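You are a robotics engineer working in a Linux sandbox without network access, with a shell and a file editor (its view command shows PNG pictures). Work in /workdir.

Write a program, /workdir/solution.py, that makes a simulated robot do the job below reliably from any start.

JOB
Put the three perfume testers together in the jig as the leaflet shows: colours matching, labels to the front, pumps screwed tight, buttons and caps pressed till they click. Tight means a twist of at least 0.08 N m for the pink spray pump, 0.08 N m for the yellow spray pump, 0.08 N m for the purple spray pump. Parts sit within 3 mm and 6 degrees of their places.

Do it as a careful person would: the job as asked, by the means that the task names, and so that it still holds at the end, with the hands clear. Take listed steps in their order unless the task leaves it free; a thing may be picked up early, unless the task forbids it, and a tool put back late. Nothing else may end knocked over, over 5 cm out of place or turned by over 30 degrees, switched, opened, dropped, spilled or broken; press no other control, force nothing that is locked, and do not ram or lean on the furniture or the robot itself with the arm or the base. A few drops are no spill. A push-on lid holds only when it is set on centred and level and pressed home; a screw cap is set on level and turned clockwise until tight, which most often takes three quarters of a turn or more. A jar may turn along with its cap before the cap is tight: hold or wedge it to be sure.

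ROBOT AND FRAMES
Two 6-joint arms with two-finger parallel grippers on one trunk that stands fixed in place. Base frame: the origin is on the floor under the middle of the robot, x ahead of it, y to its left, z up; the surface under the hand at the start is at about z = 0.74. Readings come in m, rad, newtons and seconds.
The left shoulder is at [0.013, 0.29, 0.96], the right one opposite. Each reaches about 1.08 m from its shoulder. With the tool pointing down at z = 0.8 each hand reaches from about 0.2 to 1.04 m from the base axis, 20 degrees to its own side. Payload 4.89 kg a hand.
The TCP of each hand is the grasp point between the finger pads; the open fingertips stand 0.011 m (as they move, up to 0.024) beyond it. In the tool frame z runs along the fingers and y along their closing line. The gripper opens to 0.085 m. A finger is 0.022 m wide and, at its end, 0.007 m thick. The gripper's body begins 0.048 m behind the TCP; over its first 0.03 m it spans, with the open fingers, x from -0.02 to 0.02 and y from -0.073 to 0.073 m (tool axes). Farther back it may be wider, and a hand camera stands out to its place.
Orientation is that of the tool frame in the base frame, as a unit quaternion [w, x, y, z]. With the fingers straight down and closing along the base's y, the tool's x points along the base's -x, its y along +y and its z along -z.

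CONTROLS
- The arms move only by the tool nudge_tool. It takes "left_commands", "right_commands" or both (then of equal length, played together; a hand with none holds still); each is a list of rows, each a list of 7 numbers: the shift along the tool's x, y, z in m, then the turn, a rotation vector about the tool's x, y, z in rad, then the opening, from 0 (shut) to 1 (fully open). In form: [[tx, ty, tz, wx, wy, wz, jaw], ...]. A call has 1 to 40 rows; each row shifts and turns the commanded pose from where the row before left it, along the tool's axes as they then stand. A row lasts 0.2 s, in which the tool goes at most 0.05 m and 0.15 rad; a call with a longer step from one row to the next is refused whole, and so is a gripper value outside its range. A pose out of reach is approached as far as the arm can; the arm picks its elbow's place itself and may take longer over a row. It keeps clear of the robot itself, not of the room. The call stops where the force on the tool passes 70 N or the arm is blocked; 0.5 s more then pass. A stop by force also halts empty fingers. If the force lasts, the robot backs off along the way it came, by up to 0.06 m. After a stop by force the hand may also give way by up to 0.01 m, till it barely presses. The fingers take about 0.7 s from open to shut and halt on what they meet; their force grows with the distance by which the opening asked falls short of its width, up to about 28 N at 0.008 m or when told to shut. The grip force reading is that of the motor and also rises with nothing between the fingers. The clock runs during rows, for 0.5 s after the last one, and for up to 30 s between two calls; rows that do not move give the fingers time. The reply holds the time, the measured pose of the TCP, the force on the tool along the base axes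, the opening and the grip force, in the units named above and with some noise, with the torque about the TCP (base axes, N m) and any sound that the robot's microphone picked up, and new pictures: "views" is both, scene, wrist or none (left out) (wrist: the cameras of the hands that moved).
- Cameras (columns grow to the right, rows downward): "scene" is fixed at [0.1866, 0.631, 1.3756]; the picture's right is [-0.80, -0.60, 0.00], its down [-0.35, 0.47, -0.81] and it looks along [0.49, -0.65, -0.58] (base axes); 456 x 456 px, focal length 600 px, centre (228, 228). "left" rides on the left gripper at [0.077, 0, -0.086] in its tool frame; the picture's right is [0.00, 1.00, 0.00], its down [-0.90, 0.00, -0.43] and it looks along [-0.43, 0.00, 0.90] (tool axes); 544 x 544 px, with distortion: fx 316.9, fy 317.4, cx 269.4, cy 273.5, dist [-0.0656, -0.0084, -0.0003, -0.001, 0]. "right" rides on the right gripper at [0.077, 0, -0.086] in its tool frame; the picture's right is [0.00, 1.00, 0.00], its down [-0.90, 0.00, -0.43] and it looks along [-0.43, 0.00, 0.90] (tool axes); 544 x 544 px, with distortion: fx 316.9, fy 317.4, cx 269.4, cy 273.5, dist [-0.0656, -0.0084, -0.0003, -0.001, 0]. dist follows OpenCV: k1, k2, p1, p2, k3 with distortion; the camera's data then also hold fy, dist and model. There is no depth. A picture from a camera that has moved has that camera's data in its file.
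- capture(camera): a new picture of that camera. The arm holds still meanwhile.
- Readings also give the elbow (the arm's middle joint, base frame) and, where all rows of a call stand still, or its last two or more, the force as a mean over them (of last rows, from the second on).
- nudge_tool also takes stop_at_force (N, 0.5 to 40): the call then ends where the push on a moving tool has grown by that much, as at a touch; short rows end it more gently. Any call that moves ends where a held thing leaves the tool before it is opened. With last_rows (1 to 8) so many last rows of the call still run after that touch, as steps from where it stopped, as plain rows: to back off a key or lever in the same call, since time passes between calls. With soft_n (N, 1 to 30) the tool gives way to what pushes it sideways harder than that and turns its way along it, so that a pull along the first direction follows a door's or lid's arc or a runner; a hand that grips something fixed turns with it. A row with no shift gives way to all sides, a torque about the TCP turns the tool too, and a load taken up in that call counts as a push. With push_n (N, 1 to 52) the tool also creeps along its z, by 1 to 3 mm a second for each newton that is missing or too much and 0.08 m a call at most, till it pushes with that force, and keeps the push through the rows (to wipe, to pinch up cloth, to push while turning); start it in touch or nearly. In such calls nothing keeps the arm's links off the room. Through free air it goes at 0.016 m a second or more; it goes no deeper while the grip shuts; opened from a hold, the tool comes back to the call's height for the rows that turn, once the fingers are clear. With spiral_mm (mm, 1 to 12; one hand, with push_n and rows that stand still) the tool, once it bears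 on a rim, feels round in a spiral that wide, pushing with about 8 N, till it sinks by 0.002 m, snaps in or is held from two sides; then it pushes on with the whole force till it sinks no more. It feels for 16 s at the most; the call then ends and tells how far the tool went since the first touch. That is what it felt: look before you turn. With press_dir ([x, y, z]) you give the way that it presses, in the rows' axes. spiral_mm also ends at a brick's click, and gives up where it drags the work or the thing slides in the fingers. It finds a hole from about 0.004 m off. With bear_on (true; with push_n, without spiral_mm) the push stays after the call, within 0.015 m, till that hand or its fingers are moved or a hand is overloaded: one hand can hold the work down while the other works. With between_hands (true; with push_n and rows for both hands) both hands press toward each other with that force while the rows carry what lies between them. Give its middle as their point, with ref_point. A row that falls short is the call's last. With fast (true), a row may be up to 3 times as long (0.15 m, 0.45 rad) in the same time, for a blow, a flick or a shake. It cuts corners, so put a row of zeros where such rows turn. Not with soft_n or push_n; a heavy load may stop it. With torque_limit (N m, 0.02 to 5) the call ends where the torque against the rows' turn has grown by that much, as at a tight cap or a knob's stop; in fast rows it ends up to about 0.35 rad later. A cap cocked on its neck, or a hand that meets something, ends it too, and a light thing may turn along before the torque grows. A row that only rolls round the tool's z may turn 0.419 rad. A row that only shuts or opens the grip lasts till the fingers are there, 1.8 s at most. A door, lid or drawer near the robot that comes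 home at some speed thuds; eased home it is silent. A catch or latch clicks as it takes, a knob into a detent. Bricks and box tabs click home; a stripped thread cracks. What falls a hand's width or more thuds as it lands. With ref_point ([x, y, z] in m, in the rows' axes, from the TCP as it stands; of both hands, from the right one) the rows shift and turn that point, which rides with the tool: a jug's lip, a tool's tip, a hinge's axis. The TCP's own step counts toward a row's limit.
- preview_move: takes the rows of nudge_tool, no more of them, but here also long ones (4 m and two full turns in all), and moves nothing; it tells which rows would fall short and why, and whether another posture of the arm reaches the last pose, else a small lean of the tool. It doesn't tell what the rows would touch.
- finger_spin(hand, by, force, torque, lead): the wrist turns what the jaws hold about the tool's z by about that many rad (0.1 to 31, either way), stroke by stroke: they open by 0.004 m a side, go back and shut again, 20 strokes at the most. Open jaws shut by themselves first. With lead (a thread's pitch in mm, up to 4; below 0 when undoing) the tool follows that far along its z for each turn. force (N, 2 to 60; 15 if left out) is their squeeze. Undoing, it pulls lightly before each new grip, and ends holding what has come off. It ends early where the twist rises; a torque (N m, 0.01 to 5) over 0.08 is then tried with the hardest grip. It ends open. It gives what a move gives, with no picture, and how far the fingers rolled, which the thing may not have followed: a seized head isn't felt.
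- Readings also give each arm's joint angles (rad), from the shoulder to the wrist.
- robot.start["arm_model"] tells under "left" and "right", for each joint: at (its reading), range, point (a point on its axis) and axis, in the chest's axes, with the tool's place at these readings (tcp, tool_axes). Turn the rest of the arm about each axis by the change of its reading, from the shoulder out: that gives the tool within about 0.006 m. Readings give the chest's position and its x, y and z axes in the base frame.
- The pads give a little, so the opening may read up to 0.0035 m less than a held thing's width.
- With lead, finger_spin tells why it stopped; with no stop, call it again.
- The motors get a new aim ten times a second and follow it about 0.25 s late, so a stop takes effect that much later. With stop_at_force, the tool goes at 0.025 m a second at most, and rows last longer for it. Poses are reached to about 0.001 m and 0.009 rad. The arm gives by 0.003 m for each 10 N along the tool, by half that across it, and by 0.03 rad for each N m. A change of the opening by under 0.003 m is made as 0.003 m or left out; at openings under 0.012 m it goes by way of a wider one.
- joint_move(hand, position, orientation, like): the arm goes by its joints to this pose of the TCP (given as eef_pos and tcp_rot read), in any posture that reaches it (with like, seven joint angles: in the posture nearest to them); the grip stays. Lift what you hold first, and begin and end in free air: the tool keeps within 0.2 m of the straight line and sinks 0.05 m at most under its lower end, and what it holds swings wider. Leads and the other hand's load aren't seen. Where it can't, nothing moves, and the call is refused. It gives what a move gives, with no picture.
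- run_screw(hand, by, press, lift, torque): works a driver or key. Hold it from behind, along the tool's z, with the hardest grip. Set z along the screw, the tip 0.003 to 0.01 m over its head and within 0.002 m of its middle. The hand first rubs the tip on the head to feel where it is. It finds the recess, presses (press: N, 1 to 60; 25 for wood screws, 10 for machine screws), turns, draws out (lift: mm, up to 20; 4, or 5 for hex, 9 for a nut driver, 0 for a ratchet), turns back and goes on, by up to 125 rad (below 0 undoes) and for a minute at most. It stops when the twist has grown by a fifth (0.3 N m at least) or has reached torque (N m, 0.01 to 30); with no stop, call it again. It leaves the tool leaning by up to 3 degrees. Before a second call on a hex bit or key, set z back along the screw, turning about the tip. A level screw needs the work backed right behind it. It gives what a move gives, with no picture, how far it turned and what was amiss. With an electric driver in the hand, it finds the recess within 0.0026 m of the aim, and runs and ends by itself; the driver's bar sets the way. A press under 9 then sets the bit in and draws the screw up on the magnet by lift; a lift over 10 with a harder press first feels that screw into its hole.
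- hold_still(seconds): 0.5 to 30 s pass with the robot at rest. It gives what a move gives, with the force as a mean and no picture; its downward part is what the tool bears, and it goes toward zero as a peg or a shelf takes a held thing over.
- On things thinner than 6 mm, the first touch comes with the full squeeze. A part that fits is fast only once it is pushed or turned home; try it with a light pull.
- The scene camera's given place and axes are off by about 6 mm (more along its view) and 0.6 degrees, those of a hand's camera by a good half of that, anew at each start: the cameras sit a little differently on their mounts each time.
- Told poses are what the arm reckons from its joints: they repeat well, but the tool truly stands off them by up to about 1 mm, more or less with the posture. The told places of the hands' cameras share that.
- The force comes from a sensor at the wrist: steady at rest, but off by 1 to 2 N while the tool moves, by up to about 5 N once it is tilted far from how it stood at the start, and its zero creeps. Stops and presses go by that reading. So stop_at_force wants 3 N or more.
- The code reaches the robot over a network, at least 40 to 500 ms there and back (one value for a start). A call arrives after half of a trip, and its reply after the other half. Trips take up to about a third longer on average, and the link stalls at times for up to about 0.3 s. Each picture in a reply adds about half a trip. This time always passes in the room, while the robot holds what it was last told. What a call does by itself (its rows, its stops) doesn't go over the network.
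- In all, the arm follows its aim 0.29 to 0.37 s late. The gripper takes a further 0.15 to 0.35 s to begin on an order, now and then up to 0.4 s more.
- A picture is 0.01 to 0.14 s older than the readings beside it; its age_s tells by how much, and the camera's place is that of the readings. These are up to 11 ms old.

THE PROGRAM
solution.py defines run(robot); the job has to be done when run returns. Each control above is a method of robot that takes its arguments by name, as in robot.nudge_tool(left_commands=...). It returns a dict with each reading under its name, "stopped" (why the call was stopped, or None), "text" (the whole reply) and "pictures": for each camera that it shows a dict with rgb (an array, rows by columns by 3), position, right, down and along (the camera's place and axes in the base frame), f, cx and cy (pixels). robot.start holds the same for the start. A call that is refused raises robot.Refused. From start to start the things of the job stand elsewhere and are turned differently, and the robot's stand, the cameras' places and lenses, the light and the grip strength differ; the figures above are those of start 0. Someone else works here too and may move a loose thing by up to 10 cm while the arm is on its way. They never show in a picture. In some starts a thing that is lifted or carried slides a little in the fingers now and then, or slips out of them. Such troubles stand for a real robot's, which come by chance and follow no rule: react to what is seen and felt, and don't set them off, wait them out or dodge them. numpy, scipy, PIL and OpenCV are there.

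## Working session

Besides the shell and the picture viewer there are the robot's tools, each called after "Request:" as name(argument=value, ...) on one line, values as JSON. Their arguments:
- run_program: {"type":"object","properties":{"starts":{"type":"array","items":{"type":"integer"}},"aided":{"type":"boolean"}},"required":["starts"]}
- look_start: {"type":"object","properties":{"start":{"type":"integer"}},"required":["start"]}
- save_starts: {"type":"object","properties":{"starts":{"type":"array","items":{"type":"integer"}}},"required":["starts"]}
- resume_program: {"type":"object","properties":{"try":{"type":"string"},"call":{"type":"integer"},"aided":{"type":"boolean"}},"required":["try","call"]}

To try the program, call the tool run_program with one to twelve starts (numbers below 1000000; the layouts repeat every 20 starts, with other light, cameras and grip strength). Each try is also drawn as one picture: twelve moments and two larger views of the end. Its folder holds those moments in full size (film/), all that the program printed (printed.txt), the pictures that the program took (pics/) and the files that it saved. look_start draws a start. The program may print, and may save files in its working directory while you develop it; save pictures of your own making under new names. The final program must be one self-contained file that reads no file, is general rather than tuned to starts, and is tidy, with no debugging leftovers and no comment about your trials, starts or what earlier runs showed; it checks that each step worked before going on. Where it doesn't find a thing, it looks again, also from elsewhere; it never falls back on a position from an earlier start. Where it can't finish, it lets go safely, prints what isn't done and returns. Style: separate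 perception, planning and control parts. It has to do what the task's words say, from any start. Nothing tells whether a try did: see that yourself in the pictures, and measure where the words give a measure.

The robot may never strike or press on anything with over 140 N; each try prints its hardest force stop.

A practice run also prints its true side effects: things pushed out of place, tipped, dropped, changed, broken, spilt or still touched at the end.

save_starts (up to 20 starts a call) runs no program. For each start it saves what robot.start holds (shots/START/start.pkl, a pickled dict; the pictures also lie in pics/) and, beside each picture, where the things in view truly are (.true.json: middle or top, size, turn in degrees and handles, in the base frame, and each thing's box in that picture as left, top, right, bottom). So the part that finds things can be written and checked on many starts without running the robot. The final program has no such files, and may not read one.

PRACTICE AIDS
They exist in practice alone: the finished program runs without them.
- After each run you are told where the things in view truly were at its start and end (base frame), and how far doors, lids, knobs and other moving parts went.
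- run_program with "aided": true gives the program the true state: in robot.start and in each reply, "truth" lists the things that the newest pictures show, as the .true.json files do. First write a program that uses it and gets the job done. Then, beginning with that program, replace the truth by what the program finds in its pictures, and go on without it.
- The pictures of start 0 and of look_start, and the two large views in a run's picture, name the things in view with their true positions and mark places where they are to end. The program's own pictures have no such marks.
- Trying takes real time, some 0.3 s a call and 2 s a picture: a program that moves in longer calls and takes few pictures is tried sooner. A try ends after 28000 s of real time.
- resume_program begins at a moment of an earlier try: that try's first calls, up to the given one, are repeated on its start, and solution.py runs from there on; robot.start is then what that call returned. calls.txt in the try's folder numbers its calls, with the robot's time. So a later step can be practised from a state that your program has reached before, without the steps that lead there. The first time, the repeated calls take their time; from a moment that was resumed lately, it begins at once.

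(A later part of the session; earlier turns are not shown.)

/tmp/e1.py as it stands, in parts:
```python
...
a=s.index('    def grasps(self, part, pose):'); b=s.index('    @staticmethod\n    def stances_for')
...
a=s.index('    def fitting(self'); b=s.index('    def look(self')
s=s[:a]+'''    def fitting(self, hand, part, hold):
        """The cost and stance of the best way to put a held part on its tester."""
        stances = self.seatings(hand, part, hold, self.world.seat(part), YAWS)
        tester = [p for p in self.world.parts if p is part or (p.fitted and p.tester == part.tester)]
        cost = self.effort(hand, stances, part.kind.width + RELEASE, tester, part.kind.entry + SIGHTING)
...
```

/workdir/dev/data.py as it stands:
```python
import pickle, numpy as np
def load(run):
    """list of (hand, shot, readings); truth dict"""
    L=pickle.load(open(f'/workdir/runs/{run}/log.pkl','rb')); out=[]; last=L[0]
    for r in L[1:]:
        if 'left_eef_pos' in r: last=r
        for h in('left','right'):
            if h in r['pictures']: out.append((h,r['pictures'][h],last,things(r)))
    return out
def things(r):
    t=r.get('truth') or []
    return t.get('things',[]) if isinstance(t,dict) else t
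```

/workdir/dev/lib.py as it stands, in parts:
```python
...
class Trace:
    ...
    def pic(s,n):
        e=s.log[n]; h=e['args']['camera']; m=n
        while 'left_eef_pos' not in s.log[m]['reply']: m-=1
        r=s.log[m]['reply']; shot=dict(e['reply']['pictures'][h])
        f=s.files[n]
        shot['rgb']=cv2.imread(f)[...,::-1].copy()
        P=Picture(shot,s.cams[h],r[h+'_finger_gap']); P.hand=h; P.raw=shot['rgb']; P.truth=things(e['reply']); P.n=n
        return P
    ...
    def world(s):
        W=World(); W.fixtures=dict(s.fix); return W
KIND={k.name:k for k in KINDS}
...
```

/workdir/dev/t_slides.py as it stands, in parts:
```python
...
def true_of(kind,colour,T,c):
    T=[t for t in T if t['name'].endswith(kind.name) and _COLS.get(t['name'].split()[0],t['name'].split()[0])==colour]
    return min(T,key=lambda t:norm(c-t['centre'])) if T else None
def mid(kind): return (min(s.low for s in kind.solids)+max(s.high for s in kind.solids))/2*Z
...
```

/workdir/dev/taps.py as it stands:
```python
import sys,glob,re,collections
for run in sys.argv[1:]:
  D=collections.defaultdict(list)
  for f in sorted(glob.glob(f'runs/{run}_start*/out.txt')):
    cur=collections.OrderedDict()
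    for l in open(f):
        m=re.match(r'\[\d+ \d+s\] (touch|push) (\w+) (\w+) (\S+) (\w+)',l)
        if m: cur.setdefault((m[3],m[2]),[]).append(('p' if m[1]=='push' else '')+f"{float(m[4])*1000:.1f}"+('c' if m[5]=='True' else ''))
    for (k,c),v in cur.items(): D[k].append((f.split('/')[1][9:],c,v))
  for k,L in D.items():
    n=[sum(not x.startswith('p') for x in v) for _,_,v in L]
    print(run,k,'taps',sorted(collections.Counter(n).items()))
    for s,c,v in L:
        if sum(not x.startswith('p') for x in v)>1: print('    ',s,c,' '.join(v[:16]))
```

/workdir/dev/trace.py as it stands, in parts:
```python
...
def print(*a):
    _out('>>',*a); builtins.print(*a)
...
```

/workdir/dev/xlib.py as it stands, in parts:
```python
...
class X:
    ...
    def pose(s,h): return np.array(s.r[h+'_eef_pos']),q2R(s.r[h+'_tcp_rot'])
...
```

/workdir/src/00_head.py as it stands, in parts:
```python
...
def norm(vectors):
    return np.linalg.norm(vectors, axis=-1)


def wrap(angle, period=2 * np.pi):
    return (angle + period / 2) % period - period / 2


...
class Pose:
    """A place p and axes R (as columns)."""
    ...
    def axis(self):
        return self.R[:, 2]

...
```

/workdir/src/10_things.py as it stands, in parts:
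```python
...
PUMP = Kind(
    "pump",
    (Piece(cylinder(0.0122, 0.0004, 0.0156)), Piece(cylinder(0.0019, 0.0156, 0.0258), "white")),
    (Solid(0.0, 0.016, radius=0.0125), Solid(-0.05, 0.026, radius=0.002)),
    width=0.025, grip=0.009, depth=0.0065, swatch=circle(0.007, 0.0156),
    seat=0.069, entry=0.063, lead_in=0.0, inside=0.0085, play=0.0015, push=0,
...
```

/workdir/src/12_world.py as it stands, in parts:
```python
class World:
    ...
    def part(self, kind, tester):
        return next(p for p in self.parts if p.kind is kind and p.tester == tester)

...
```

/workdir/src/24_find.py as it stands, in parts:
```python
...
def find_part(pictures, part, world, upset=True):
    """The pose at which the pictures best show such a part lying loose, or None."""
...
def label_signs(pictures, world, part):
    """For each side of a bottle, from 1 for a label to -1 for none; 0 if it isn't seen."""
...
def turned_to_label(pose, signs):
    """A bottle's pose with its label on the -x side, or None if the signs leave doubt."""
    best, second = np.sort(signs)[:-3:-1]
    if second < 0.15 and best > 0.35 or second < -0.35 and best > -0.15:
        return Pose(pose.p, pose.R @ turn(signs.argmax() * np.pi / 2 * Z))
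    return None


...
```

Request:
run_program(starts=[29,30,31,32,33,34], aided=true)

```text
start 29: the program ran to its end; ended at 1297 s after 686 calls; force stops 0; side effects: none; picture: runs/015_start29/film.png
truly, at the start (base frame, m): rose tester bottle middle [0.853, 0.276, 0.777], turned 85.0 degrees; mimosa tester bottle middle [0.715, 0.172, 0.777], turned -106.0 degrees; violet tester bottle middle [0.555, -0.135, 0.777], turned -42.0 degrees; pink spray pump middle [0.76, -0.318, 0.79], turned -98.0 degrees; spray button middle [0.604, -0.314, 0.747], turned -89.0 degrees; pink tester cap middle [0.703, 0.102, 0.756], turned 64.0 degrees; yellow spray pump middle [0.752, -0.375, 0.79], turned -98.0 degrees; spray button middle [0.523, -0.286, 0.747], turned -117.0 degrees; yellow tester cap middle [0.527, 0.216, 0.756], turned 18.0 degrees; purple spray pump middle [0.768, -0.26, 0.79], turned -98.0 degrees; spray button middle [0.61, -0.378, 0.747], turned -79.0 degrees; purple tester cap middle [0.517, 0.007, 0.76], turned -96.0 degrees; pump block middle [0.76, -0.318, 0.771], turned -98.0 degrees
truly, at the end (base frame, m): rose tester bottle middle [0.65, -0.03, 0.785], turned -90.0 degrees; mimosa tester bottle middle [0.65, -0.1, 0.785], turned -90.0 degrees; violet tester bottle middle [0.65, -0.17, 0.785], turned -89.0 degrees; pink tester cap middle [0.65, -0.03, 0.83], turned 160.0 degrees; yellow tester cap middle [0.65, -0.1, 0.83], turned -151.0 degrees; purple tester cap middle [0.65, -0.17, 0.83], turned 165.0 degrees; pump block middle [0.76, -0.318, 0.771], turned -98.0 degrees
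bottle of the pink tester: it slipped from the fingers
pump of the yellow tester: it slipped from the fingers
pump of the purple tester: it slipped from the fingers
button of the pink tester: it slipped from the fingers
button of the yellow tester: it slipped from the fingers
button of the purple tester: it slipped from the fingers
cap of the yellow tester: it slipped from the fingers
cap of the purple tester: it slipped from the fingers
All three testers are together.

start 30: the program ran to its end; ended at 1131 s after 663 calls; force stops 0; side effects: none; picture: runs/015_start30/film.png
truly, at the start (base frame, m): rose tester bottle middle [0.84, 0.311, 0.777], turned 98.0 degrees; mimosa tester bottle middle [0.586, 0.199, 0.777], turned 121.0 degrees; violet tester bottle middle [0.979, 0.308, 0.777], turned -80.0 degrees; pink spray pump middle [0.858, -0.295, 0.79], turned -99.0 degrees; spray button middle [0.7, -0.196, 0.747], turned -87.0 degrees; pink tester cap middle [0.781, 0.242, 0.756], turned -54.0 degrees; yellow spray pump middle [0.85, -0.353, 0.79], turned -99.0 degrees; spray button middle [0.786, -0.28, 0.747], turned -78.0 degrees; yellow tester cap middle [0.883, 0.245, 0.756], turned -99.0 degrees; purple spray pump middle [0.867, -0.238, 0.79], turned -99.0 degrees; spray button middle [0.693, -0.308, 0.747], turned 142.0 degrees; purple tester cap middle [0.674, 0.073, 0.756], turned -148.0 degrees; pump block middle [0.858, -0.295, 0.771], turned -99.0 degrees
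truly, at the end (base frame, m): rose tester bottle middle [0.75, 0.02, 0.785], turned -90.0 degrees; mimosa tester bottle middle [0.75, -0.05, 0.785], turned -89.0 degrees; violet tester bottle middle [0.75, -0.12, 0.785], turned -89.0 degrees; pink tester cap middle [0.75, 0.02, 0.83], turned 165.0 degrees; yellow tester cap middle [0.75, -0.05, 0.83], turned -180.0 degrees; purple tester cap middle [0.75, -0.12, 0.83], turned 179.0 degrees
bottle of the pink tester: it slipped from the fingers
bottle of the purple tester: it slipped from the fingers
bottle of the purple tester: it is not where it was
pump of the pink tester: it slipped from the fingers
pump of the yellow tester: it slipped from the fingers
button of the pink tester: it slipped from the fingers
button of the yellow tester: it slipped from the fingers
All three testers are together.

start 31: the program ran to its end; ended at 1248 s after 757 calls; force stops 0; side effects: none; picture: runs/015_start31/film.png
truly, at the start (base frame, m): rose tester bottle middle [0.883, 0.373, 0.777], turned 33.0 degrees; mimosa tester bottle middle [0.592, -0.018, 0.777], turned 170.0 degrees; violet tester bottle middle [0.536, 0.252, 0.777], turned 57.0 degrees; pink spray pump middle [0.851, -0.246, 0.79], turned -94.0 degrees; spray button middle [0.598, -0.104, 0.747], turned -77.0 degrees; pink tester cap middle [0.805, 0.218, 0.756], turned 103.0 degrees; yellow spray pump middle [0.847, -0.304, 0.79], turned -94.0 degrees; spray button middle [0.786, -0.258, 0.747], turned -98.0 degrees; yellow tester cap middle [0.571, 0.364, 0.756], turned -7.0 degrees; purple spray pump middle [0.854, -0.188, 0.79], turned -94.0 degrees; spray button middle [0.664, -0.251, 0.747], turned -65.0 degrees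; purple tester cap middle [0.655, 0.206, 0.756], turned 11.0 degrees; pump block middle [0.851, -0.246, 0.771], turned -94.0 degrees
truly, at the end (base frame, m): rose tester bottle middle [0.7, 0.07, 0.785], turned -90.0 degrees; mimosa tester bottle middle [0.7, 0.0, 0.785], turned -90.0 degrees; violet tester bottle middle [0.7, -0.07, 0.785], turned -89.0 degrees; pink tester cap middle [0.7, 0.07, 0.83], turned 166.0 degrees; yellow tester cap middle [0.7, 0.0, 0.83], turned -166.0 degrees; purple tester cap middle [0.7, -0.07, 0.83], turned -131.0 degrees
bottle of the yellow tester: it slipped from the fingers
bottle of the purple tester: it slipped from the fingers
pump of the pink tester: it slipped from the fingers
pump of the yellow tester: it slipped from the fingers
pump of the purple tester: it slipped from the fingers
button of the pink tester: it slipped from the fingers
cap of the yellow tester: it slipped from the fingers
cap of the purple tester: it slipped from the fingers
All three testers are together.

start 32: the program ran to its end; ended at 1449 s after 808 calls; force stops 0; side effects: none; picture: runs/015_start32/film.png
truly, at the start (base frame, m): rose tester bottle middle [0.675, 0.472, 0.777], turned 159.0 degrees; mimosa tester bottle middle [0.709, 0.13, 0.777], turned -166.0 degrees; violet tester bottle middle [0.676, 0.226, 0.777], turned 96.0 degrees; pink spray pump middle [0.7, -0.23, 0.79], turned -110.0 degrees; spray button middle [0.479, -0.105, 0.747], turned -87.0 degrees; pink tester cap middle [0.555, 0.299, 0.756], turned -3.0 degrees; yellow spray pump middle [0.68, -0.285, 0.79], turned -110.0 degrees; spray button middle [0.537, -0.152, 0.747], turned -78.0 degrees; yellow tester cap middle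 [0.642, 0.355, 0.756], turned 87.0 degrees; purple spray pump middle [0.719, -0.175, 0.79], turned -110.0 degrees; spray button middle [0.57, -0.309, 0.747], turned -97.0 degrees; purple tester cap middle [0.526, 0.138, 0.756], turned 98.0 degrees; pump block middle [0.7, -0.23, 0.771], turned -110.0 degrees; leaflet middle [0.926, -0.117, 0.873], turned -83.0 degrees
truly, at the end (base frame, m): rose tester bottle middle [0.6, 0.07, 0.785], turned -89.0 degrees; mimosa tester bottle middle [0.6, 0.0, 0.785], turned -90.0 degrees; violet tester bottle middle [0.6, -0.07, 0.785], turned -90.0 degrees; pink tester cap middle [0.6, 0.07, 0.83], turned 151.0 degrees; yellow tester cap middle [0.6, 0.0, 0.83], turned -175.0 degrees; purple tester cap middle [0.6, -0.07, 0.83], turned -168.0 degrees; pump block middle [0.7, -0.23, 0.771], turned -110.0 degrees
bottle of the yellow tester: it slipped from the fingers
bottle of the yellow tester: it is not where it was
bottle of the purple tester: it slipped from the fingers
pump of the yellow tester: it slipped from the fingers
button of the yellow tester: it slipped from the fingers
button of the purple tester: it slipped from the fingers
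cap of the pink tester: there is no free way for the right arm
All three testers are together.

start 33: the program ran to its end; ended at 1421 s after 938 calls; force stops 0; side effects: none; picture: runs/015_start33/film.png
truly, at the start (base frame, m): rose tester bottle middle [0.716, 0.242, 0.777], turned 77.0 degrees; mimosa tester bottle middle [0.781, 0.076, 0.777], turned 101.0 degrees; violet tester bottle middle [0.817, 0.18, 0.777], turned 122.0 degrees; pink spray pump middle [0.773, -0.19, 0.79], turned -105.0 degrees; spray button middle [0.555, -0.056, 0.747], turned -105.0 degrees; pink tester cap middle [0.545, 0.357, 0.756], turned 2.0 degrees; yellow spray pump middle [0.758, -0.246, 0.79], turned -105.0 degrees; spray button middle [0.563, -0.091, 0.747], turned -78.0 degrees; yellow tester cap middle [0.73, 0.346, 0.76], turned -90.0 degrees; purple spray pump middle [0.788, -0.134, 0.79], turned -105.0 degrees; spray button middle [0.634, -0.15, 0.747], turned -58.0 degrees; purple tester cap middle [0.52, 0.147, 0.756], turned -42.0 degrees; pump block middle [0.773, -0.19, 0.771], turned -105.0 degrees
truly, at the end (base frame, m): mimosa tester bottle middle [0.65, 0.1, 0.785], turned -89.0 degrees; violet tester bottle middle [0.65, 0.03, 0.785], turned -89.0 degrees; spray button middle [0.555, -0.056, 0.747], turned -105.0 degrees; pink tester cap middle [0.545, 0.357, 0.756], turned 2.0 degrees; yellow spray pump middle [0.65, 0.1, 0.797], turned -100.0 degrees; yellow tester cap middle [0.73, 0.346, 0.76], turned -90.0 degrees; purple spray pump middle [0.65, 0.03, 0.797], turned -84.0 degrees; spray button middle [0.682, -0.017, 0.748], turned 156.0 degrees; purple tester cap middle [0.52, 0.147, 0.756], turned -42.0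 degrees
bottle of the pink tester: it slipped from the fingers
bottle of the yellow tester: it slipped from the fingers
bottle of the purple tester: it slipped from the fingers
pump of the pink tester: it slipped from the fingers
pump of the yellow tester: it slipped from the fingers
button of the pink tester: it slipped from the fingers
button of the yellow tester: it slipped from the fingers
button of the yellow tester: it is not where it was
button of the yellow tester: it is not where it was
button of the yellow tester: it was not found
button of the yellow tester: it is not where it was
button of the yellow tester: it is not where it was
button of the yellow tester: it is not where it was
button of the yellow tester: it was not found
button of the yellow tester: it was not found
button of the yellow tester: it is not where it was
Stopping: the button of the yellow tester could not be fitted
Not done: button of the yellow tester, button of the purple tester, cap of the pink tester, cap of the yellow tester, cap of the purple tester

start 34: the program ran to its end; ended at 1046 s after 638 calls; force stops 0; side effects: none; picture: runs/015_start34/film.png
truly, at the start (base frame, m): rose tester bottle middle [0.481, 0.163, 0.777], turned 32.0 degrees; mimosa tester bottle middle [0.619, 0.5, 0.777], turned 66.0 degrees; violet tester bottle middle [0.848, 0.392, 0.777], turned 145.0 degrees; pink spray pump middle [0.699, -0.152, 0.79], turned -90.0 degrees; spray button middle [0.516, -0.164, 0.747], turned 91.0 degrees; pink tester cap middle [0.658, 0.216, 0.756], turned -88.0 degrees; yellow spray pump middle [0.699, -0.21, 0.79], turned -90.0 degrees; spray button middle [0.503, -0.123, 0.747], turned -59.0 degrees; yellow tester cap middle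 [0.555, 0.407, 0.756], turned 74.0 degrees; purple spray pump middle [0.699, -0.094, 0.79], turned -90.0 degrees; spray button middle [0.503, -0.225, 0.747], turned -101.0 degrees; purple tester cap middle [0.53, 0.272, 0.76], turned -123.0 degrees; pump block middle [0.699, -0.152, 0.771], turned -90.0 degrees
truly, at the end (base frame, m): rose tester bottle middle [0.6, 0.121, 0.785], turned -90.0 degrees; mimosa tester bottle middle [0.6, 0.051, 0.785], turned -90.0 degrees; violet tester bottle middle [0.6, -0.02, 0.785], turned -90.0 degrees; pink tester cap middle [0.6, 0.121, 0.83], turned 164.0 degrees; yellow tester cap middle [0.6, 0.051, 0.83], turned -180.0 degrees; purple tester cap middle [0.6, -0.02, 0.83], turned 135.0 degrees
bottle of the pink tester: it slipped from the fingers
bottle of the yellow tester: it slipped from the fingers
bottle of the purple tester: it slipped from the fingers
pump of the pink tester: it slipped from the fingers
pump of the purple tester: it slipped from the fingers
button of the purple tester: it slipped from the fingers
cap of the purple tester: it slipped from the fingers
All three testers are together.
```

```bash
cd /workdir && for s in 29 30 31 32 33 34; do echo "== $s"; grep -h "DROPPED\|refound\|relief\|\] grasp.*False" runs/015_start$s/out.txt | sed -e 's/ of the / /; s/ tester//' | awk '{print substr($0,1,125)}' | grep -v "refound.*tilt 0/0" | grep -v "DROPPED.*\], 0, " ; done; python3 dev/taps.py 015
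```

```text
== 29
[341 694s] refound pink button err [ 0.3 -0.1 -0.5] tilt 90/90 dyaw 90
[350 711s] refound pink button err [-0.2 -0.  -0.5] tilt 90/90 dyaw 90
[356 723s] relief pink button [np.float64(0.1446636435389519), np.float64(0.6610735154151915)]
[403 796s] refound yellow button err [-0.6  1.5 -0.5] tilt 90/90 dyaw 89
[409 811s] relief yellow button [np.float64(0.22775224268436428), np.float64(0.4541652029752731)]
[447 867s] DROPPED button purple 0.025 [([0.518, -0.214, 0.748], 90, -175.0)]
[457 883s] refound purple button err [-0.2  0.8 -0.5] tilt 90/90 dyaw -90
[466 901s] refound purple button err [-0.2  0.9 -0.5] tilt 90/90 dyaw -88
[472 916s] relief purple button [np.float64(0.2210269409790635), np.float64(0.44371314048767085)]
[501 967s] relief pink cap [np.float64(0.10562700033187866), np.float64(0.7564293098449707)]
[501 967s] grasp pink cap left [0.7006 0.097  0.7674 1.1267 0.    ] 0.053 False
[531 1021s] refound pink cap err [-0.5 -0.8 -0.5] tilt 90/90 dyaw 90
[537 1037s] relief pink cap [np.float64(0.9717419123649598), np.float64(0.10010915994644165)]
[565 1084s] relief yellow cap [np.float64(0.10900563955307008), np.float64(0.7717506361007689)]
[581 1109s] DROPPED cap yellow 0.025 []
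[591 1130s] refound yellow cap err [ 0.4 -0.5 -0.5] tilt 90/90 dyaw 90
[600 1147s] refound yellow cap err [ 0.1 -0.4 -0.5] tilt 90/90 dyaw -90
[606 1164s] relief yellow cap [np.float64(0.10778129816055293), np.float64(0.6942618298530578)]
[647 1227s] DROPPED cap purple 0.012 [([0.514, 0.041, 0.757], 90, 175.0)]
[656 1242s] refound purple cap err [ 0.4 -1.1 -0.5] tilt 90/90 dyaw -89
[662 1258s] relief purple cap [np.float64(0.9522565603256226), np.float64(0.1017943358421326)]
== 30
[183 275s] refound purple bottle None
[220 321s] refound purple bottle None
[436 794s] relief pink button [None, np.float64(0.05833844184875492)]
[485 857s] refound yellow button err [ 0.2 -0.4 -0.5] tilt 90/90 dyaw -90
[491 872s] relief yellow button [np.float64(0.816913938522339), np.float64(0.16218514829874037)]
[491 872s] grasp yellow button right [ 0.7002 -0.2074  0.7665  1.6062  0.    ] 0.035 False
[521 916s] refound yellow button err [-0.  -0.3  0.5] tilt 90/90 dyaw 90
[527 927s] relief yellow button [np.float64(0.27850496113300316), np.float64(0.5340960037708282)]
[577 998s] relief pink cap [np.float64(0.8076507377624511), np.float64(0.12642640829086305)]
[608 1045s] relief yellow cap [np.float64(0.8847834348678589), np.float64(0.09753443121910094)]
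[637 1091s] relief purple cap [np.float64(0.9421195697784426), np.float64(0.1270490789413452)]
== 31
[198 290s] DROPPED bottle purple 0.025 [([0.492, 0.271, 0.76], 90, 66.0)]
[207 304s] refound purple bottle err [-0.7 -0.7  0. ] tilt 90/90 dyaw -0
[207 304s] grasp purple bottle left [ 0.484   0.2736  0.77   -0.4255  0.    ] 0.06 False
[239 355s] refound purple bottle err [-0.8 -0.6  0. ] tilt 90/90 dyaw -0
[239 355s] grasp purple bottle left [0.506  0.2662 0.7713 0.5181 0.79  ] 0.06 False
[485 850s] relief pink button [None, np.float64(0.04533614397048952)]
[569 949s] relief pink cap [np.float64(0.13893285274505618), np.float64(0.5910953927040099)]
[600 999s] relief yellow cap [np.float64(0.08643342256546027), np.float64(0.7847820210456847)]
[617 1023s] DROPPED cap yellow 0.004 [([0.663, 0.356, 0.757], 90, 84.0)]
[627 1042s] refound yellow cap err [ 0.1 -1.7 -0.5] tilt 90/90 dyaw 90
[636 1058s] refound yellow cap err [ 0.1 -1.6 -0.5] tilt 90/90 dyaw 90
[642 1068s] relief yellow cap [np.float64(0.7204660511016846), np.float64(0.11661688089370731)]
[683 1127s] relief purple cap [np.float64(0.7902428698539732), np.float64(0.09748095273971558)]
[699 1146s] DROPPED cap purple 0.025 [([0.72, 0.233, 0.757], 90, 103.0)]
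[709 1165s] refound purple cap err [-0.7 -0.8 -0.5] tilt 90/90 dyaw 89
[718 1181s] refound purple cap err [-1.3 -0.8 -0.5] tilt 90/90 dyaw -91
[724 1197s] relief purple cap [np.float64(0.1256261920928955), np.float64(1.013411772251129)]
== 32
[208 309s] DROPPED bottle purple 0.012 [([0.726, 0.239, 0.76], 90, 104.0)]
[217 326s] refound purple bottle err [ 0.6 -0.1  0. ] tilt 90/90 dyaw 180
[226 343s] refound purple bottle err [ 0.8 -0.1  0. ] tilt 90/90 dyaw 180
[226 343s] grasp purple bottle left [0.7402 0.2421 0.7719 0.2362 0.7   ] 0.06 False
[437 817s] DROPPED button yellow 0.004 [([0.539, -0.323, 0.747], 180, -20.0)]
[447 833s] refound yellow button err [ 0.4 -0.9  0. ] tilt 0/180 dyaw 20
[450 838s] relief yellow button [None, np.float64(0.9354622375965118)]
[450 838s] grasp yellow button right [ 0.549  -0.3335  0.7651 -0.7854  0.97  ] 0.035 False
[480 895s] refound yellow button err [ 0.2 -1.   0. ] tilt 0/180 dyaw -27
[483 900s] relief yellow button [None, np.float64(0.9961877834796906)]
[483 900s] grasp yellow button right [ 0.5297 -0.3121  0.7651 -1.309   0.97  ] 0.035 False
[513 960s] refound yellow button err [ 0.2 -0.6  0.5] tilt 90/90 dyaw -91
[519 976s] relief yellow button [np.float64(1.1512845508754252), np.float64(0.18247492134571075)]
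[562 1028s] DROPPED button purple 0.012 [([0.491, -0.152, 0.747], 180, -89.0)]
[572 1043s] refound purple button err [ 0.2 -1.   0. ] tilt 0/180 dyaw 89
[575 1048s] relief purple button [None, np.float64(0.8337775659561157)]
[575 1048s] grasp purple button right [ 0.5012 -0.1588  0.7663 -0.5236  0.88  ] 0.035 False
[605 1108s] refound purple button err [ 0.1 -1.2 -0.5] tilt 90/90 dyaw -92
[611 1121s] relief purple button [np.float64(0.21087148427963254), np.float64(0.8365574407577514)]
[646 1174s] relief pink cap [np.float64(0.6616121220588685), np.float64(0.1440271532535553)]
[648 1182s] grasp pink cap left [ 0.5509  0.2987  0.7674 -0.0684  0.    ] 0.053 False
[680 1234s] refound pink cap err [ 0.6 -0.4 -0.5] tilt 90/90 dyaw 90
[686 1247s] relief pink cap [np.float64(0.1337448692321777), np.float64(0.7670659351348876)]
[714 1294s] relief yellow cap [np.float64(0.15223577976226804), np.float64(0.7400213408470153)]
[747 1346s] relief purple cap [np.float64(0.19707777261734005), np.float64(0.6623462033271789)]
[747 1346s] grasp purple cap left [ 0.5276  0.1326  0.7674 -1.425   0.    ] 0.053 False
[777 1396s] refound purple cap err [ 0.6 -0.2 -0.5] tilt 90/90 dyaw -90
[783 1408s] relief purple cap [np.float64(0.13404627323150642), np.float64(1.258720440864563)]
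== 33
[407 726s] relief pink button [None, np.float64(0.049876192808151254)]
[445 770s] DROPPED button yellow 0.004 [([0.631, -0.083, 0.748], 90, 3.0)]
[455 785s] refound yellow button err [-0.3  0.4 -0.5] tilt 90/90 dyaw 90
[464 800s] refound yellow button err [-0.4  0.7 -0.5] tilt 90/90 dyaw 90
[470 815s] relief yellow button [np.float64(0.22905329525470733), np.float64(0.32335953891277314)]
[483 839s] refound yellow button err [-0.6  0.5 -0.5] tilt 90/90 dyaw -90
[492 855s] refound yellow button err [-14.2 107.4 -88.5] tilt 90/0
[506 881s] refound yellow button None
[569 954s] refound yellow button None
[578 969s] refound yellow button None
[646 1056s] refound yellow button None
[714 1136s] refound yellow button None
[782 1218s] refound yellow button err [-344.1  190.9    0.5] tilt 90/0
[793 1238s] refound yellow button None
[802 1253s] refound yellow button None
[865 1326s] refound yellow button None
[874 1341s] refound yellow button None
== 34
[479 824s] relief purple button [None, np.float64(0.042259482145309446)]
[508 862s] relief pink cap [np.float64(0.8952398681640624), np.float64(0.06476509451866147)]
[542 910s] relief yellow cap [np.float64(0.11847798585891722), np.float64(0.8402444076538086)]
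[585 966s] DROPPED cap purple 0.004 []
[594 979s] refound purple cap err [ 1.6  0.4 -0.5] tilt 90/90 dyaw -90
[603 994s] refound purple cap err [ 1.8 -0.1 -0.5] tilt 90/90 dyaw -90
[609 1008s] relief purple cap [np.float64(0.9061642360687254), np.float64(0.07731196403503415)]
015 bottle taps [(1, 18)]
015 pump taps [(1, 18)]
015 button taps [(1, 15), (4, 1)]
     32 purple 6.6 6.5 4.0c 0.9c
015 cap taps [(1, 11), (2, 2), (3, 1), (6, 1)]
     31 yellow 14.8 14.6 15.8 15.9 15.8 1.1 p-0.0c
     32 yellow 16.4 14.3 p-1.0c
     34 pink 15.6 15.8 1.8 p0.6c
     34 purple 17.6 0.8c
```

```bash
cd /workdir && grep -n -A45 "DROPPED button of the yellow" runs/015_start33/out.txt | cut -c1-170; grep -B12 -A6 "no free way" runs/015_start32/out.txt | cut -c1-260
```

```text
174:[445 770s] DROPPED button of the yellow tester 0.004 [([0.631, -0.083, 0.748], 90, 3.0)]
175-[445 770s] >> button of the yellow tester: it slipped from the fingers
176-[455 785s] refound yellow button err [-0.3  0.4 -0.5] tilt 90/90 dyaw 90
177-[464 800s] refound yellow button err [-0.4  0.7 -0.5] tilt 90/90 dyaw 90
178-[470 815s] relief yellow button [np.float64(0.22905329525470733), np.float64(0.32335953891277314)]
179-[470 815s] grasp yellow button right [ 0.6313 -0.0971  0.7672 -1.5257  0.79  ] 0.035 True
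180-[473 822s] >> button of the yellow tester: it is not where it was
181-[483 839s] refound yellow button err [-0.6  0.5 -0.5] tilt 90/90 dyaw -90
182-[492 855s] refound yellow button err [-14.2 107.4 -88.5] tilt 90/0
183-[497 864s] >> button of the yellow tester: it is not where it was
184-[506 881s] refound yellow button None
185-[569 954s] refound yellow button None
186-[569 954s] >> button of the yellow tester: it was not found
187-[578 969s] refound yellow button None
188-[637 1038s] >> button of the yellow tester: it is not where it was
189-[646 1056s] refound yellow button None
190-[705 1122s] >> button of the yellow tester: it is not where it was
191-[714 1136s] refound yellow button None
192-[773 1203s] >> button of the yellow tester: it is not where it was
193-[782 1218s] refound yellow button err [-344.1  190.9    0.5] tilt 90/0
194-[793 1238s] refound yellow button None
195-[793 1238s] >> button of the yellow tester: it was not found
196-[802 1253s] refound yellow button None
197-[865 1326s] refound yellow button None
198-[865 1326s] >> button of the yellow tester: it was not found
199-[874 1341s] refound yellow button None
200-[936 1415s] >> button of the yellow tester: it is not where it was
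201-[936 1415s] >> Stopping: the button of the yellow tester could not be fitted
202-[938 1421s] >> Not done: button of the yellow tester, button of the purple tester, cap of the pink tester, cap of the yellow tester, cap of the purple tester
203-[938 1421s] cpu 26
[620 1135s] last purple button err [-0.1 -1.2 -0.5] tilt 90/90 dyaw 89
[622 1137s] shut purple button [[ 1.4  0.2 29.7] -44.5 err [-0.2 -0.7  0.5] tilt 90/90 dyaw 89]
[624 1140s] held purple button [[ 1.4  0.3 29.7] -44.5 err [-0.3  0.3  0.5] tilt 90/90 dyaw 89] False
[627 1145s] held purple button [[ 1.4  0.3 29.7] -44.5 err [-1.2 -1.1  1. ] tilt 0/3] False
[627 1145s] sight purple button [ 0.     -0.0001  0.    ]
[629 1148s] touch purple button 0.0066 False
[631 1151s] touch purple button 0.0065 False
[633 1154s] touch purple button 0.004 True
[635 1157s] touch purple button 0.0009 True
[638 1160s] done purple button err [ 0.3 -0.6  0. ] tilt 0/0
[646 1174s] relief pink cap [np.float64(0.6616121220588685), np.float64(0.1440271532535553)]
[646 1174s] grasp pink cap right [0.5382 0.2996 0.7665 3.0732 0.97  ] 0.053 True
[648 1182s] >> cap of the pink tester: there is no free way for the right arm
[648 1182s] grasp pink cap left [ 0.5509  0.2987  0.7674 -0.0684  0.    ] 0.053 False
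[653 1189s] hover pink cap err [0.9 0.2 0.5] tilt 90/90 dyaw 179
[655 1191s] hover pink cap err [0.8 0.2 0.5] tilt 90/90 dyaw 179
[659 1196s] last pink cap err [0.7 0.3 0.5] tilt 90/90 dyaw 179
[661 1198s] shut pink cap [[-25.4   0.3  10.4] 90.0 err [ 0.2 -0.3 -0.5] tilt 90/90 dyaw -103]
[663 1201s] held pink cap [[-25.4   0.4  10.4] 90.0 err [ 0.3  0.6 -0. ] tilt 90/90 dyaw -102] False
```

```bash
cd /workdir && cat > /tmp/a.py <<'E'
exec(open('dev/lib.py').read())
T=Trace('015_start33'); tm=0
for n,e in T.log.items():
    tm=e['reply'].get('time_s',tm)
    if 440<n<520 and e['call']=='capture':
        print(n,round(tm),[(t['centre'],t['tilt'],t['yaw']) for t in things(e['reply']) if 'button' in t['name'] and t['centre'][0]>0.6 and t['centre'][2]<0.76])
ims=[]
for n in (473,483,492,506):
    P=T.pic(n); ims.append(P.raw[...,::-1])
cv2.imwrite('v/a.png',np.vstack([np.hstack(ims[:2]),np.hstack(ims[2:])]))
E
python3 /tmp/a.py; grep -h "DROPPED pump" runs/015*/out.txt | cut -c1-120
```

```text
442 767 []
445 770 [([0.631, -0.083, 0.748], 90, 3.0)]
449 774 [([0.631, -0.083, 0.748], 90, 3.0)]
452 778 [([0.631, -0.083, 0.748], 90, 3.0)]
455 785 [([0.631, -0.083, 0.748], 90, 3.0)]
458 789 [([0.631, -0.083, 0.748], 90, 3.0)]
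461 794 [([0.631, -0.083, 0.748], 90, 3.0)]
464 800 [([0.631, -0.083, 0.748], 90, 3.0)]
467 807 [([0.631, -0.083, 0.748], 90, 3.0)]
470 815 [([0.631, -0.083, 0.748], 90, 3.0)]
473 822 [([0.682, -0.017, 0.748], 90, 156.0)]
477 828 [([0.682, -0.017, 0.748], 90, 156.0)]
480 832 [([0.682, -0.017, 0.748], 90, 156.0)]
483 839 [([0.682, -0.017, 0.748], 90, 156.0)]
486 844 [([0.682, -0.017, 0.748], 90, 156.0)]
489 848 [([0.682, -0.017, 0.748], 90, 156.0)]
492 855 [([0.682, -0.017, 0.748], 90, 156.0)]
497 864 [([0.682, -0.017, 0.748], 90, 156.0)]
500 870 [([0.682, -0.017, 0.748], 90, 156.0)]
503 874 [([0.682, -0.017, 0.748], 90, 156.0)]
506 881 [([0.682, -0.017, 0.748], 90, 156.0)]
509 885 [([0.682, -0.017, 0.748], 90, 156.0)]
512 888 [([0.682, -0.017, 0.748], 90, 156.0)]
515 891 [([0.682, -0.017, 0.748], 90, 156.0)]
518 894 [([0.682, -0.017, 0.748], 90, 156.0)]
[233 420s] DROPPED pump of the yellow tester 0.025 [([0.751, -0.375, 0.79], 0, -120.0)]
[281 549s] DROPPED pump of the purple tester 0.004 [([0.768, -0.261, 0.79], 0, -107.0)]
[294 418s] DROPPED pump of the pink tester 0.004 [([0.858, -0.295, 0.79], 0, -93.0)]
[344 549s] DROPPED pump of the yellow tester 0.025 [([0.85, -0.353, 0.79], 0, -108.0)]
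[315 458s] DROPPED pump of the pink tester 0.012 [([0.85, -0.246, 0.79], 0, -96.0)]
[370 585s] DROPPED pump of the yellow tester 0.012 [([0.848, -0.305, 0.79], 0, -98.0)]
[423 711s] DROPPED pump of the purple tester 0.012 [([0.853, -0.189, 0.79], 0, -99.0)]
[340 568s] DROPPED pump of the yellow tester 0.012 [([0.679, -0.285, 0.79], 0, -97.0)]
[269 375s] DROPPED pump of the pink tester 0.004 [([0.773, -0.189, 0.79], 0, -106.0)]
[321 499s] DROPPED pump of the yellow tester 0.012 [([0.757, -0.245, 0.79], 0, -106.0)]
[301 425s] DROPPED pump of the pink tester 0.012 [([0.698, -0.152, 0.79], 0, -91.0)]
[375 637s] DROPPED pump of the purple tester 0.012 [([0.699, -0.094, 0.79], 0, -91.0)]
```

View /workdir/v/a.png

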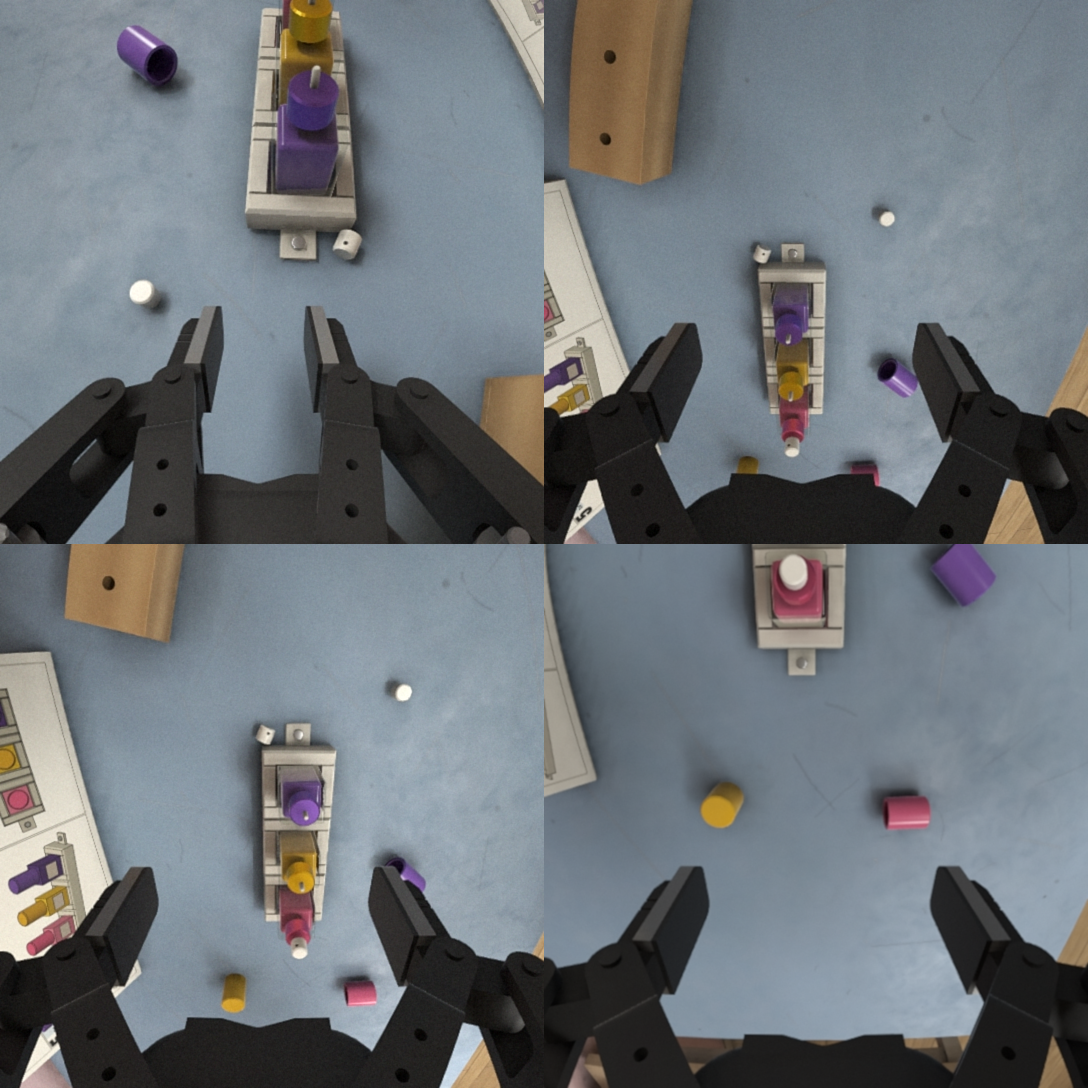

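```bash
cd /workdir && cat > dev/t_refind.py <<'E'
exec(open('dev/lib.py').read())
import time,collections
from t_slides import true_of, mid
def state(T,upto):
    W=T.world()
    sv=[T.pic(n) for n in T.shots[:8]]
    for p in W.parts: p.pose=find_part(sv,p,W,False)
    return W,sv
C=collections.Counter(); t0=time.time()
for run in sorted(os.path.basename(d) for pre in sys.argv[2:] for d in glob.glob(f'runs/{pre}')):
    T=Trace(run); W,sv=state(T,0); TT=[t for P in sv for t in P.truth]
    def check(p,pose,TT,tag):
        if pose is None: print(run,tag,p,'NOT FOUND'); C[tag[0],'none']+=1; return
        c=pose(mid(p.kind)); t=true_of(p.kind,p.colour,TT,c); tilt=np.degrees(np.arccos(abs(pose.axis[2])))
        bad=norm(c-t['centre'])>0.004 or abs(tilt-min(t['tilt'],180-t['tilt']))>20
        if p.kind is PUMP and pose.lies: bad=norm(c-t['centre'])>0.004
        C[tag[0],'bad' if bad else 'ok']+=1
        if bad: print(run,tag,p,'ERR',(c-t['centre']).round(4),tilt.round(),t['tilt'])
    for p in W.parts: check(p,p.pose,TT,('survey',))
    for p in W.parts[:3]:
        if p.pose:
            q=turned_to_label(p.pose,label_signs(sv,W,p)); t=true_of(p.kind,p.colour,TT,p.pose.p)
            C['label','none' if q is None else 'ok' if abs(wrap(np.degrees(q.yaw)-t['yaw']-90,360))<10 else 'BAD']+=1
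    if sys.argv[1]=='s': continue
    for nt in T.notes:
        if nt[1]=='survey': continue
        p=W.part(KIND[nt[2]],nt[3])
        if nt[1]=='refound':
            P=[T.pic(n) for n in T.shots if nt[0]-11<n<=nt[0]][-3:]; p.pose=None
            TT=[t for n in T.shots if nt[0]-14<n<=nt[0]+3 for t in things(T.log[n]['reply'])][::-1]
            check(p,find_part(P,p,W,True),TT,('re',nt[0]))
        p.pose=nt[4] and Pose(*nt[4]); p.fitted=nt[1] in('done','front')
print(dict(C),round(time.time()-t0))
E
(python3 -u dev/t_refind.py r '015_start29' '015_start3[01]' > /tmp/b1.txt 2>&1 & python3 -u dev/t_refind.py r '015_start3[234]' > /tmp/b2.txt 2>&1; wait); cat /tmp/b1.txt /tmp/b2.txt
(python3 -u dev/t_refind.py s '012*' > /tmp/b1.txt 2>&1 & python3 -u dev/t_refind.py s '014*' > /tmp/b2.txt 2>&1; wait); cat /tmp/b1.txt /tmp/b2.txt
```

```text
/workdir/dev/t_refind.py:14: RuntimeWarning: invalid value encountered in arccos
  c=pose(mid(p.kind)); t=true_of(p.kind,p.colour,TT,c); tilt=np.degrees(np.arccos(abs(pose.axis[2])))
{('survey', 'ok'): 36, ('label', 'none'): 5, ('label', 'ok'): 4, ('re', 'ok'): 32} 15
/workdir/dev/t_refind.py:14: RuntimeWarning: invalid value encountered in arccos
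  c=pose(mid(p.kind)); t=true_of(p.kind,p.colour,TT,c); tilt=np.degrees(np.arccos(abs(pose.axis[2])))
015_start33 ('re', 492) button of the yellow tester ERR [-0.0142  0.1074 -0.0885] 90.0 0
015_start33 ('re', 506) button of the yellow tester NOT FOUND
015_start33 ('re', 569) button of the yellow tester NOT FOUND
015_start33 ('re', 578) button of the yellow tester NOT FOUND
015_start33 ('re', 646) button of the yellow tester NOT FOUND
015_start33 ('re', 714) button of the yellow tester NOT FOUND
015_start33 ('re', 782) button of the yellow tester ERR [-0.3441  0.1909  0.0005] 90.0 0
015_start33 ('re', 793) button of the yellow tester NOT FOUND
015_start33 ('re', 802) button of the yellow tester NOT FOUND
015_start33 ('re', 865) button of the yellow tester NOT FOUND
015_start33 ('re', 874) button of the yellow tester NOT FOUND
{('survey', 'ok'): 36, ('label', 'none'): 5, ('label', 'ok'): 4, ('re', 'ok'): 31, ('re', 'bad'): 2, ('re', 'none'): 9} 17
/workdir/dev/t_refind.py:14: RuntimeWarning: invalid value encountered in arccos
  c=pose(mid(p.kind)); t=true_of(p.kind,p.colour,TT,c); tilt=np.degrees(np.arccos(abs(pose.axis[2])))
{('survey', 'ok'): 144, ('label', 'none'): 14, ('label', 'ok'): 22} 33
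/workdir/dev/t_refind.py:14: RuntimeWarning: invalid value encountered in arccos
  c=pose(mid(p.kind)); t=true_of(p.kind,p.colour,TT,c); tilt=np.degrees(np.arccos(abs(pose.axis[2])))
{('survey', 'ok'): 96, ('label', 'ok'): 19, ('label', 'none'): 5} 24
```

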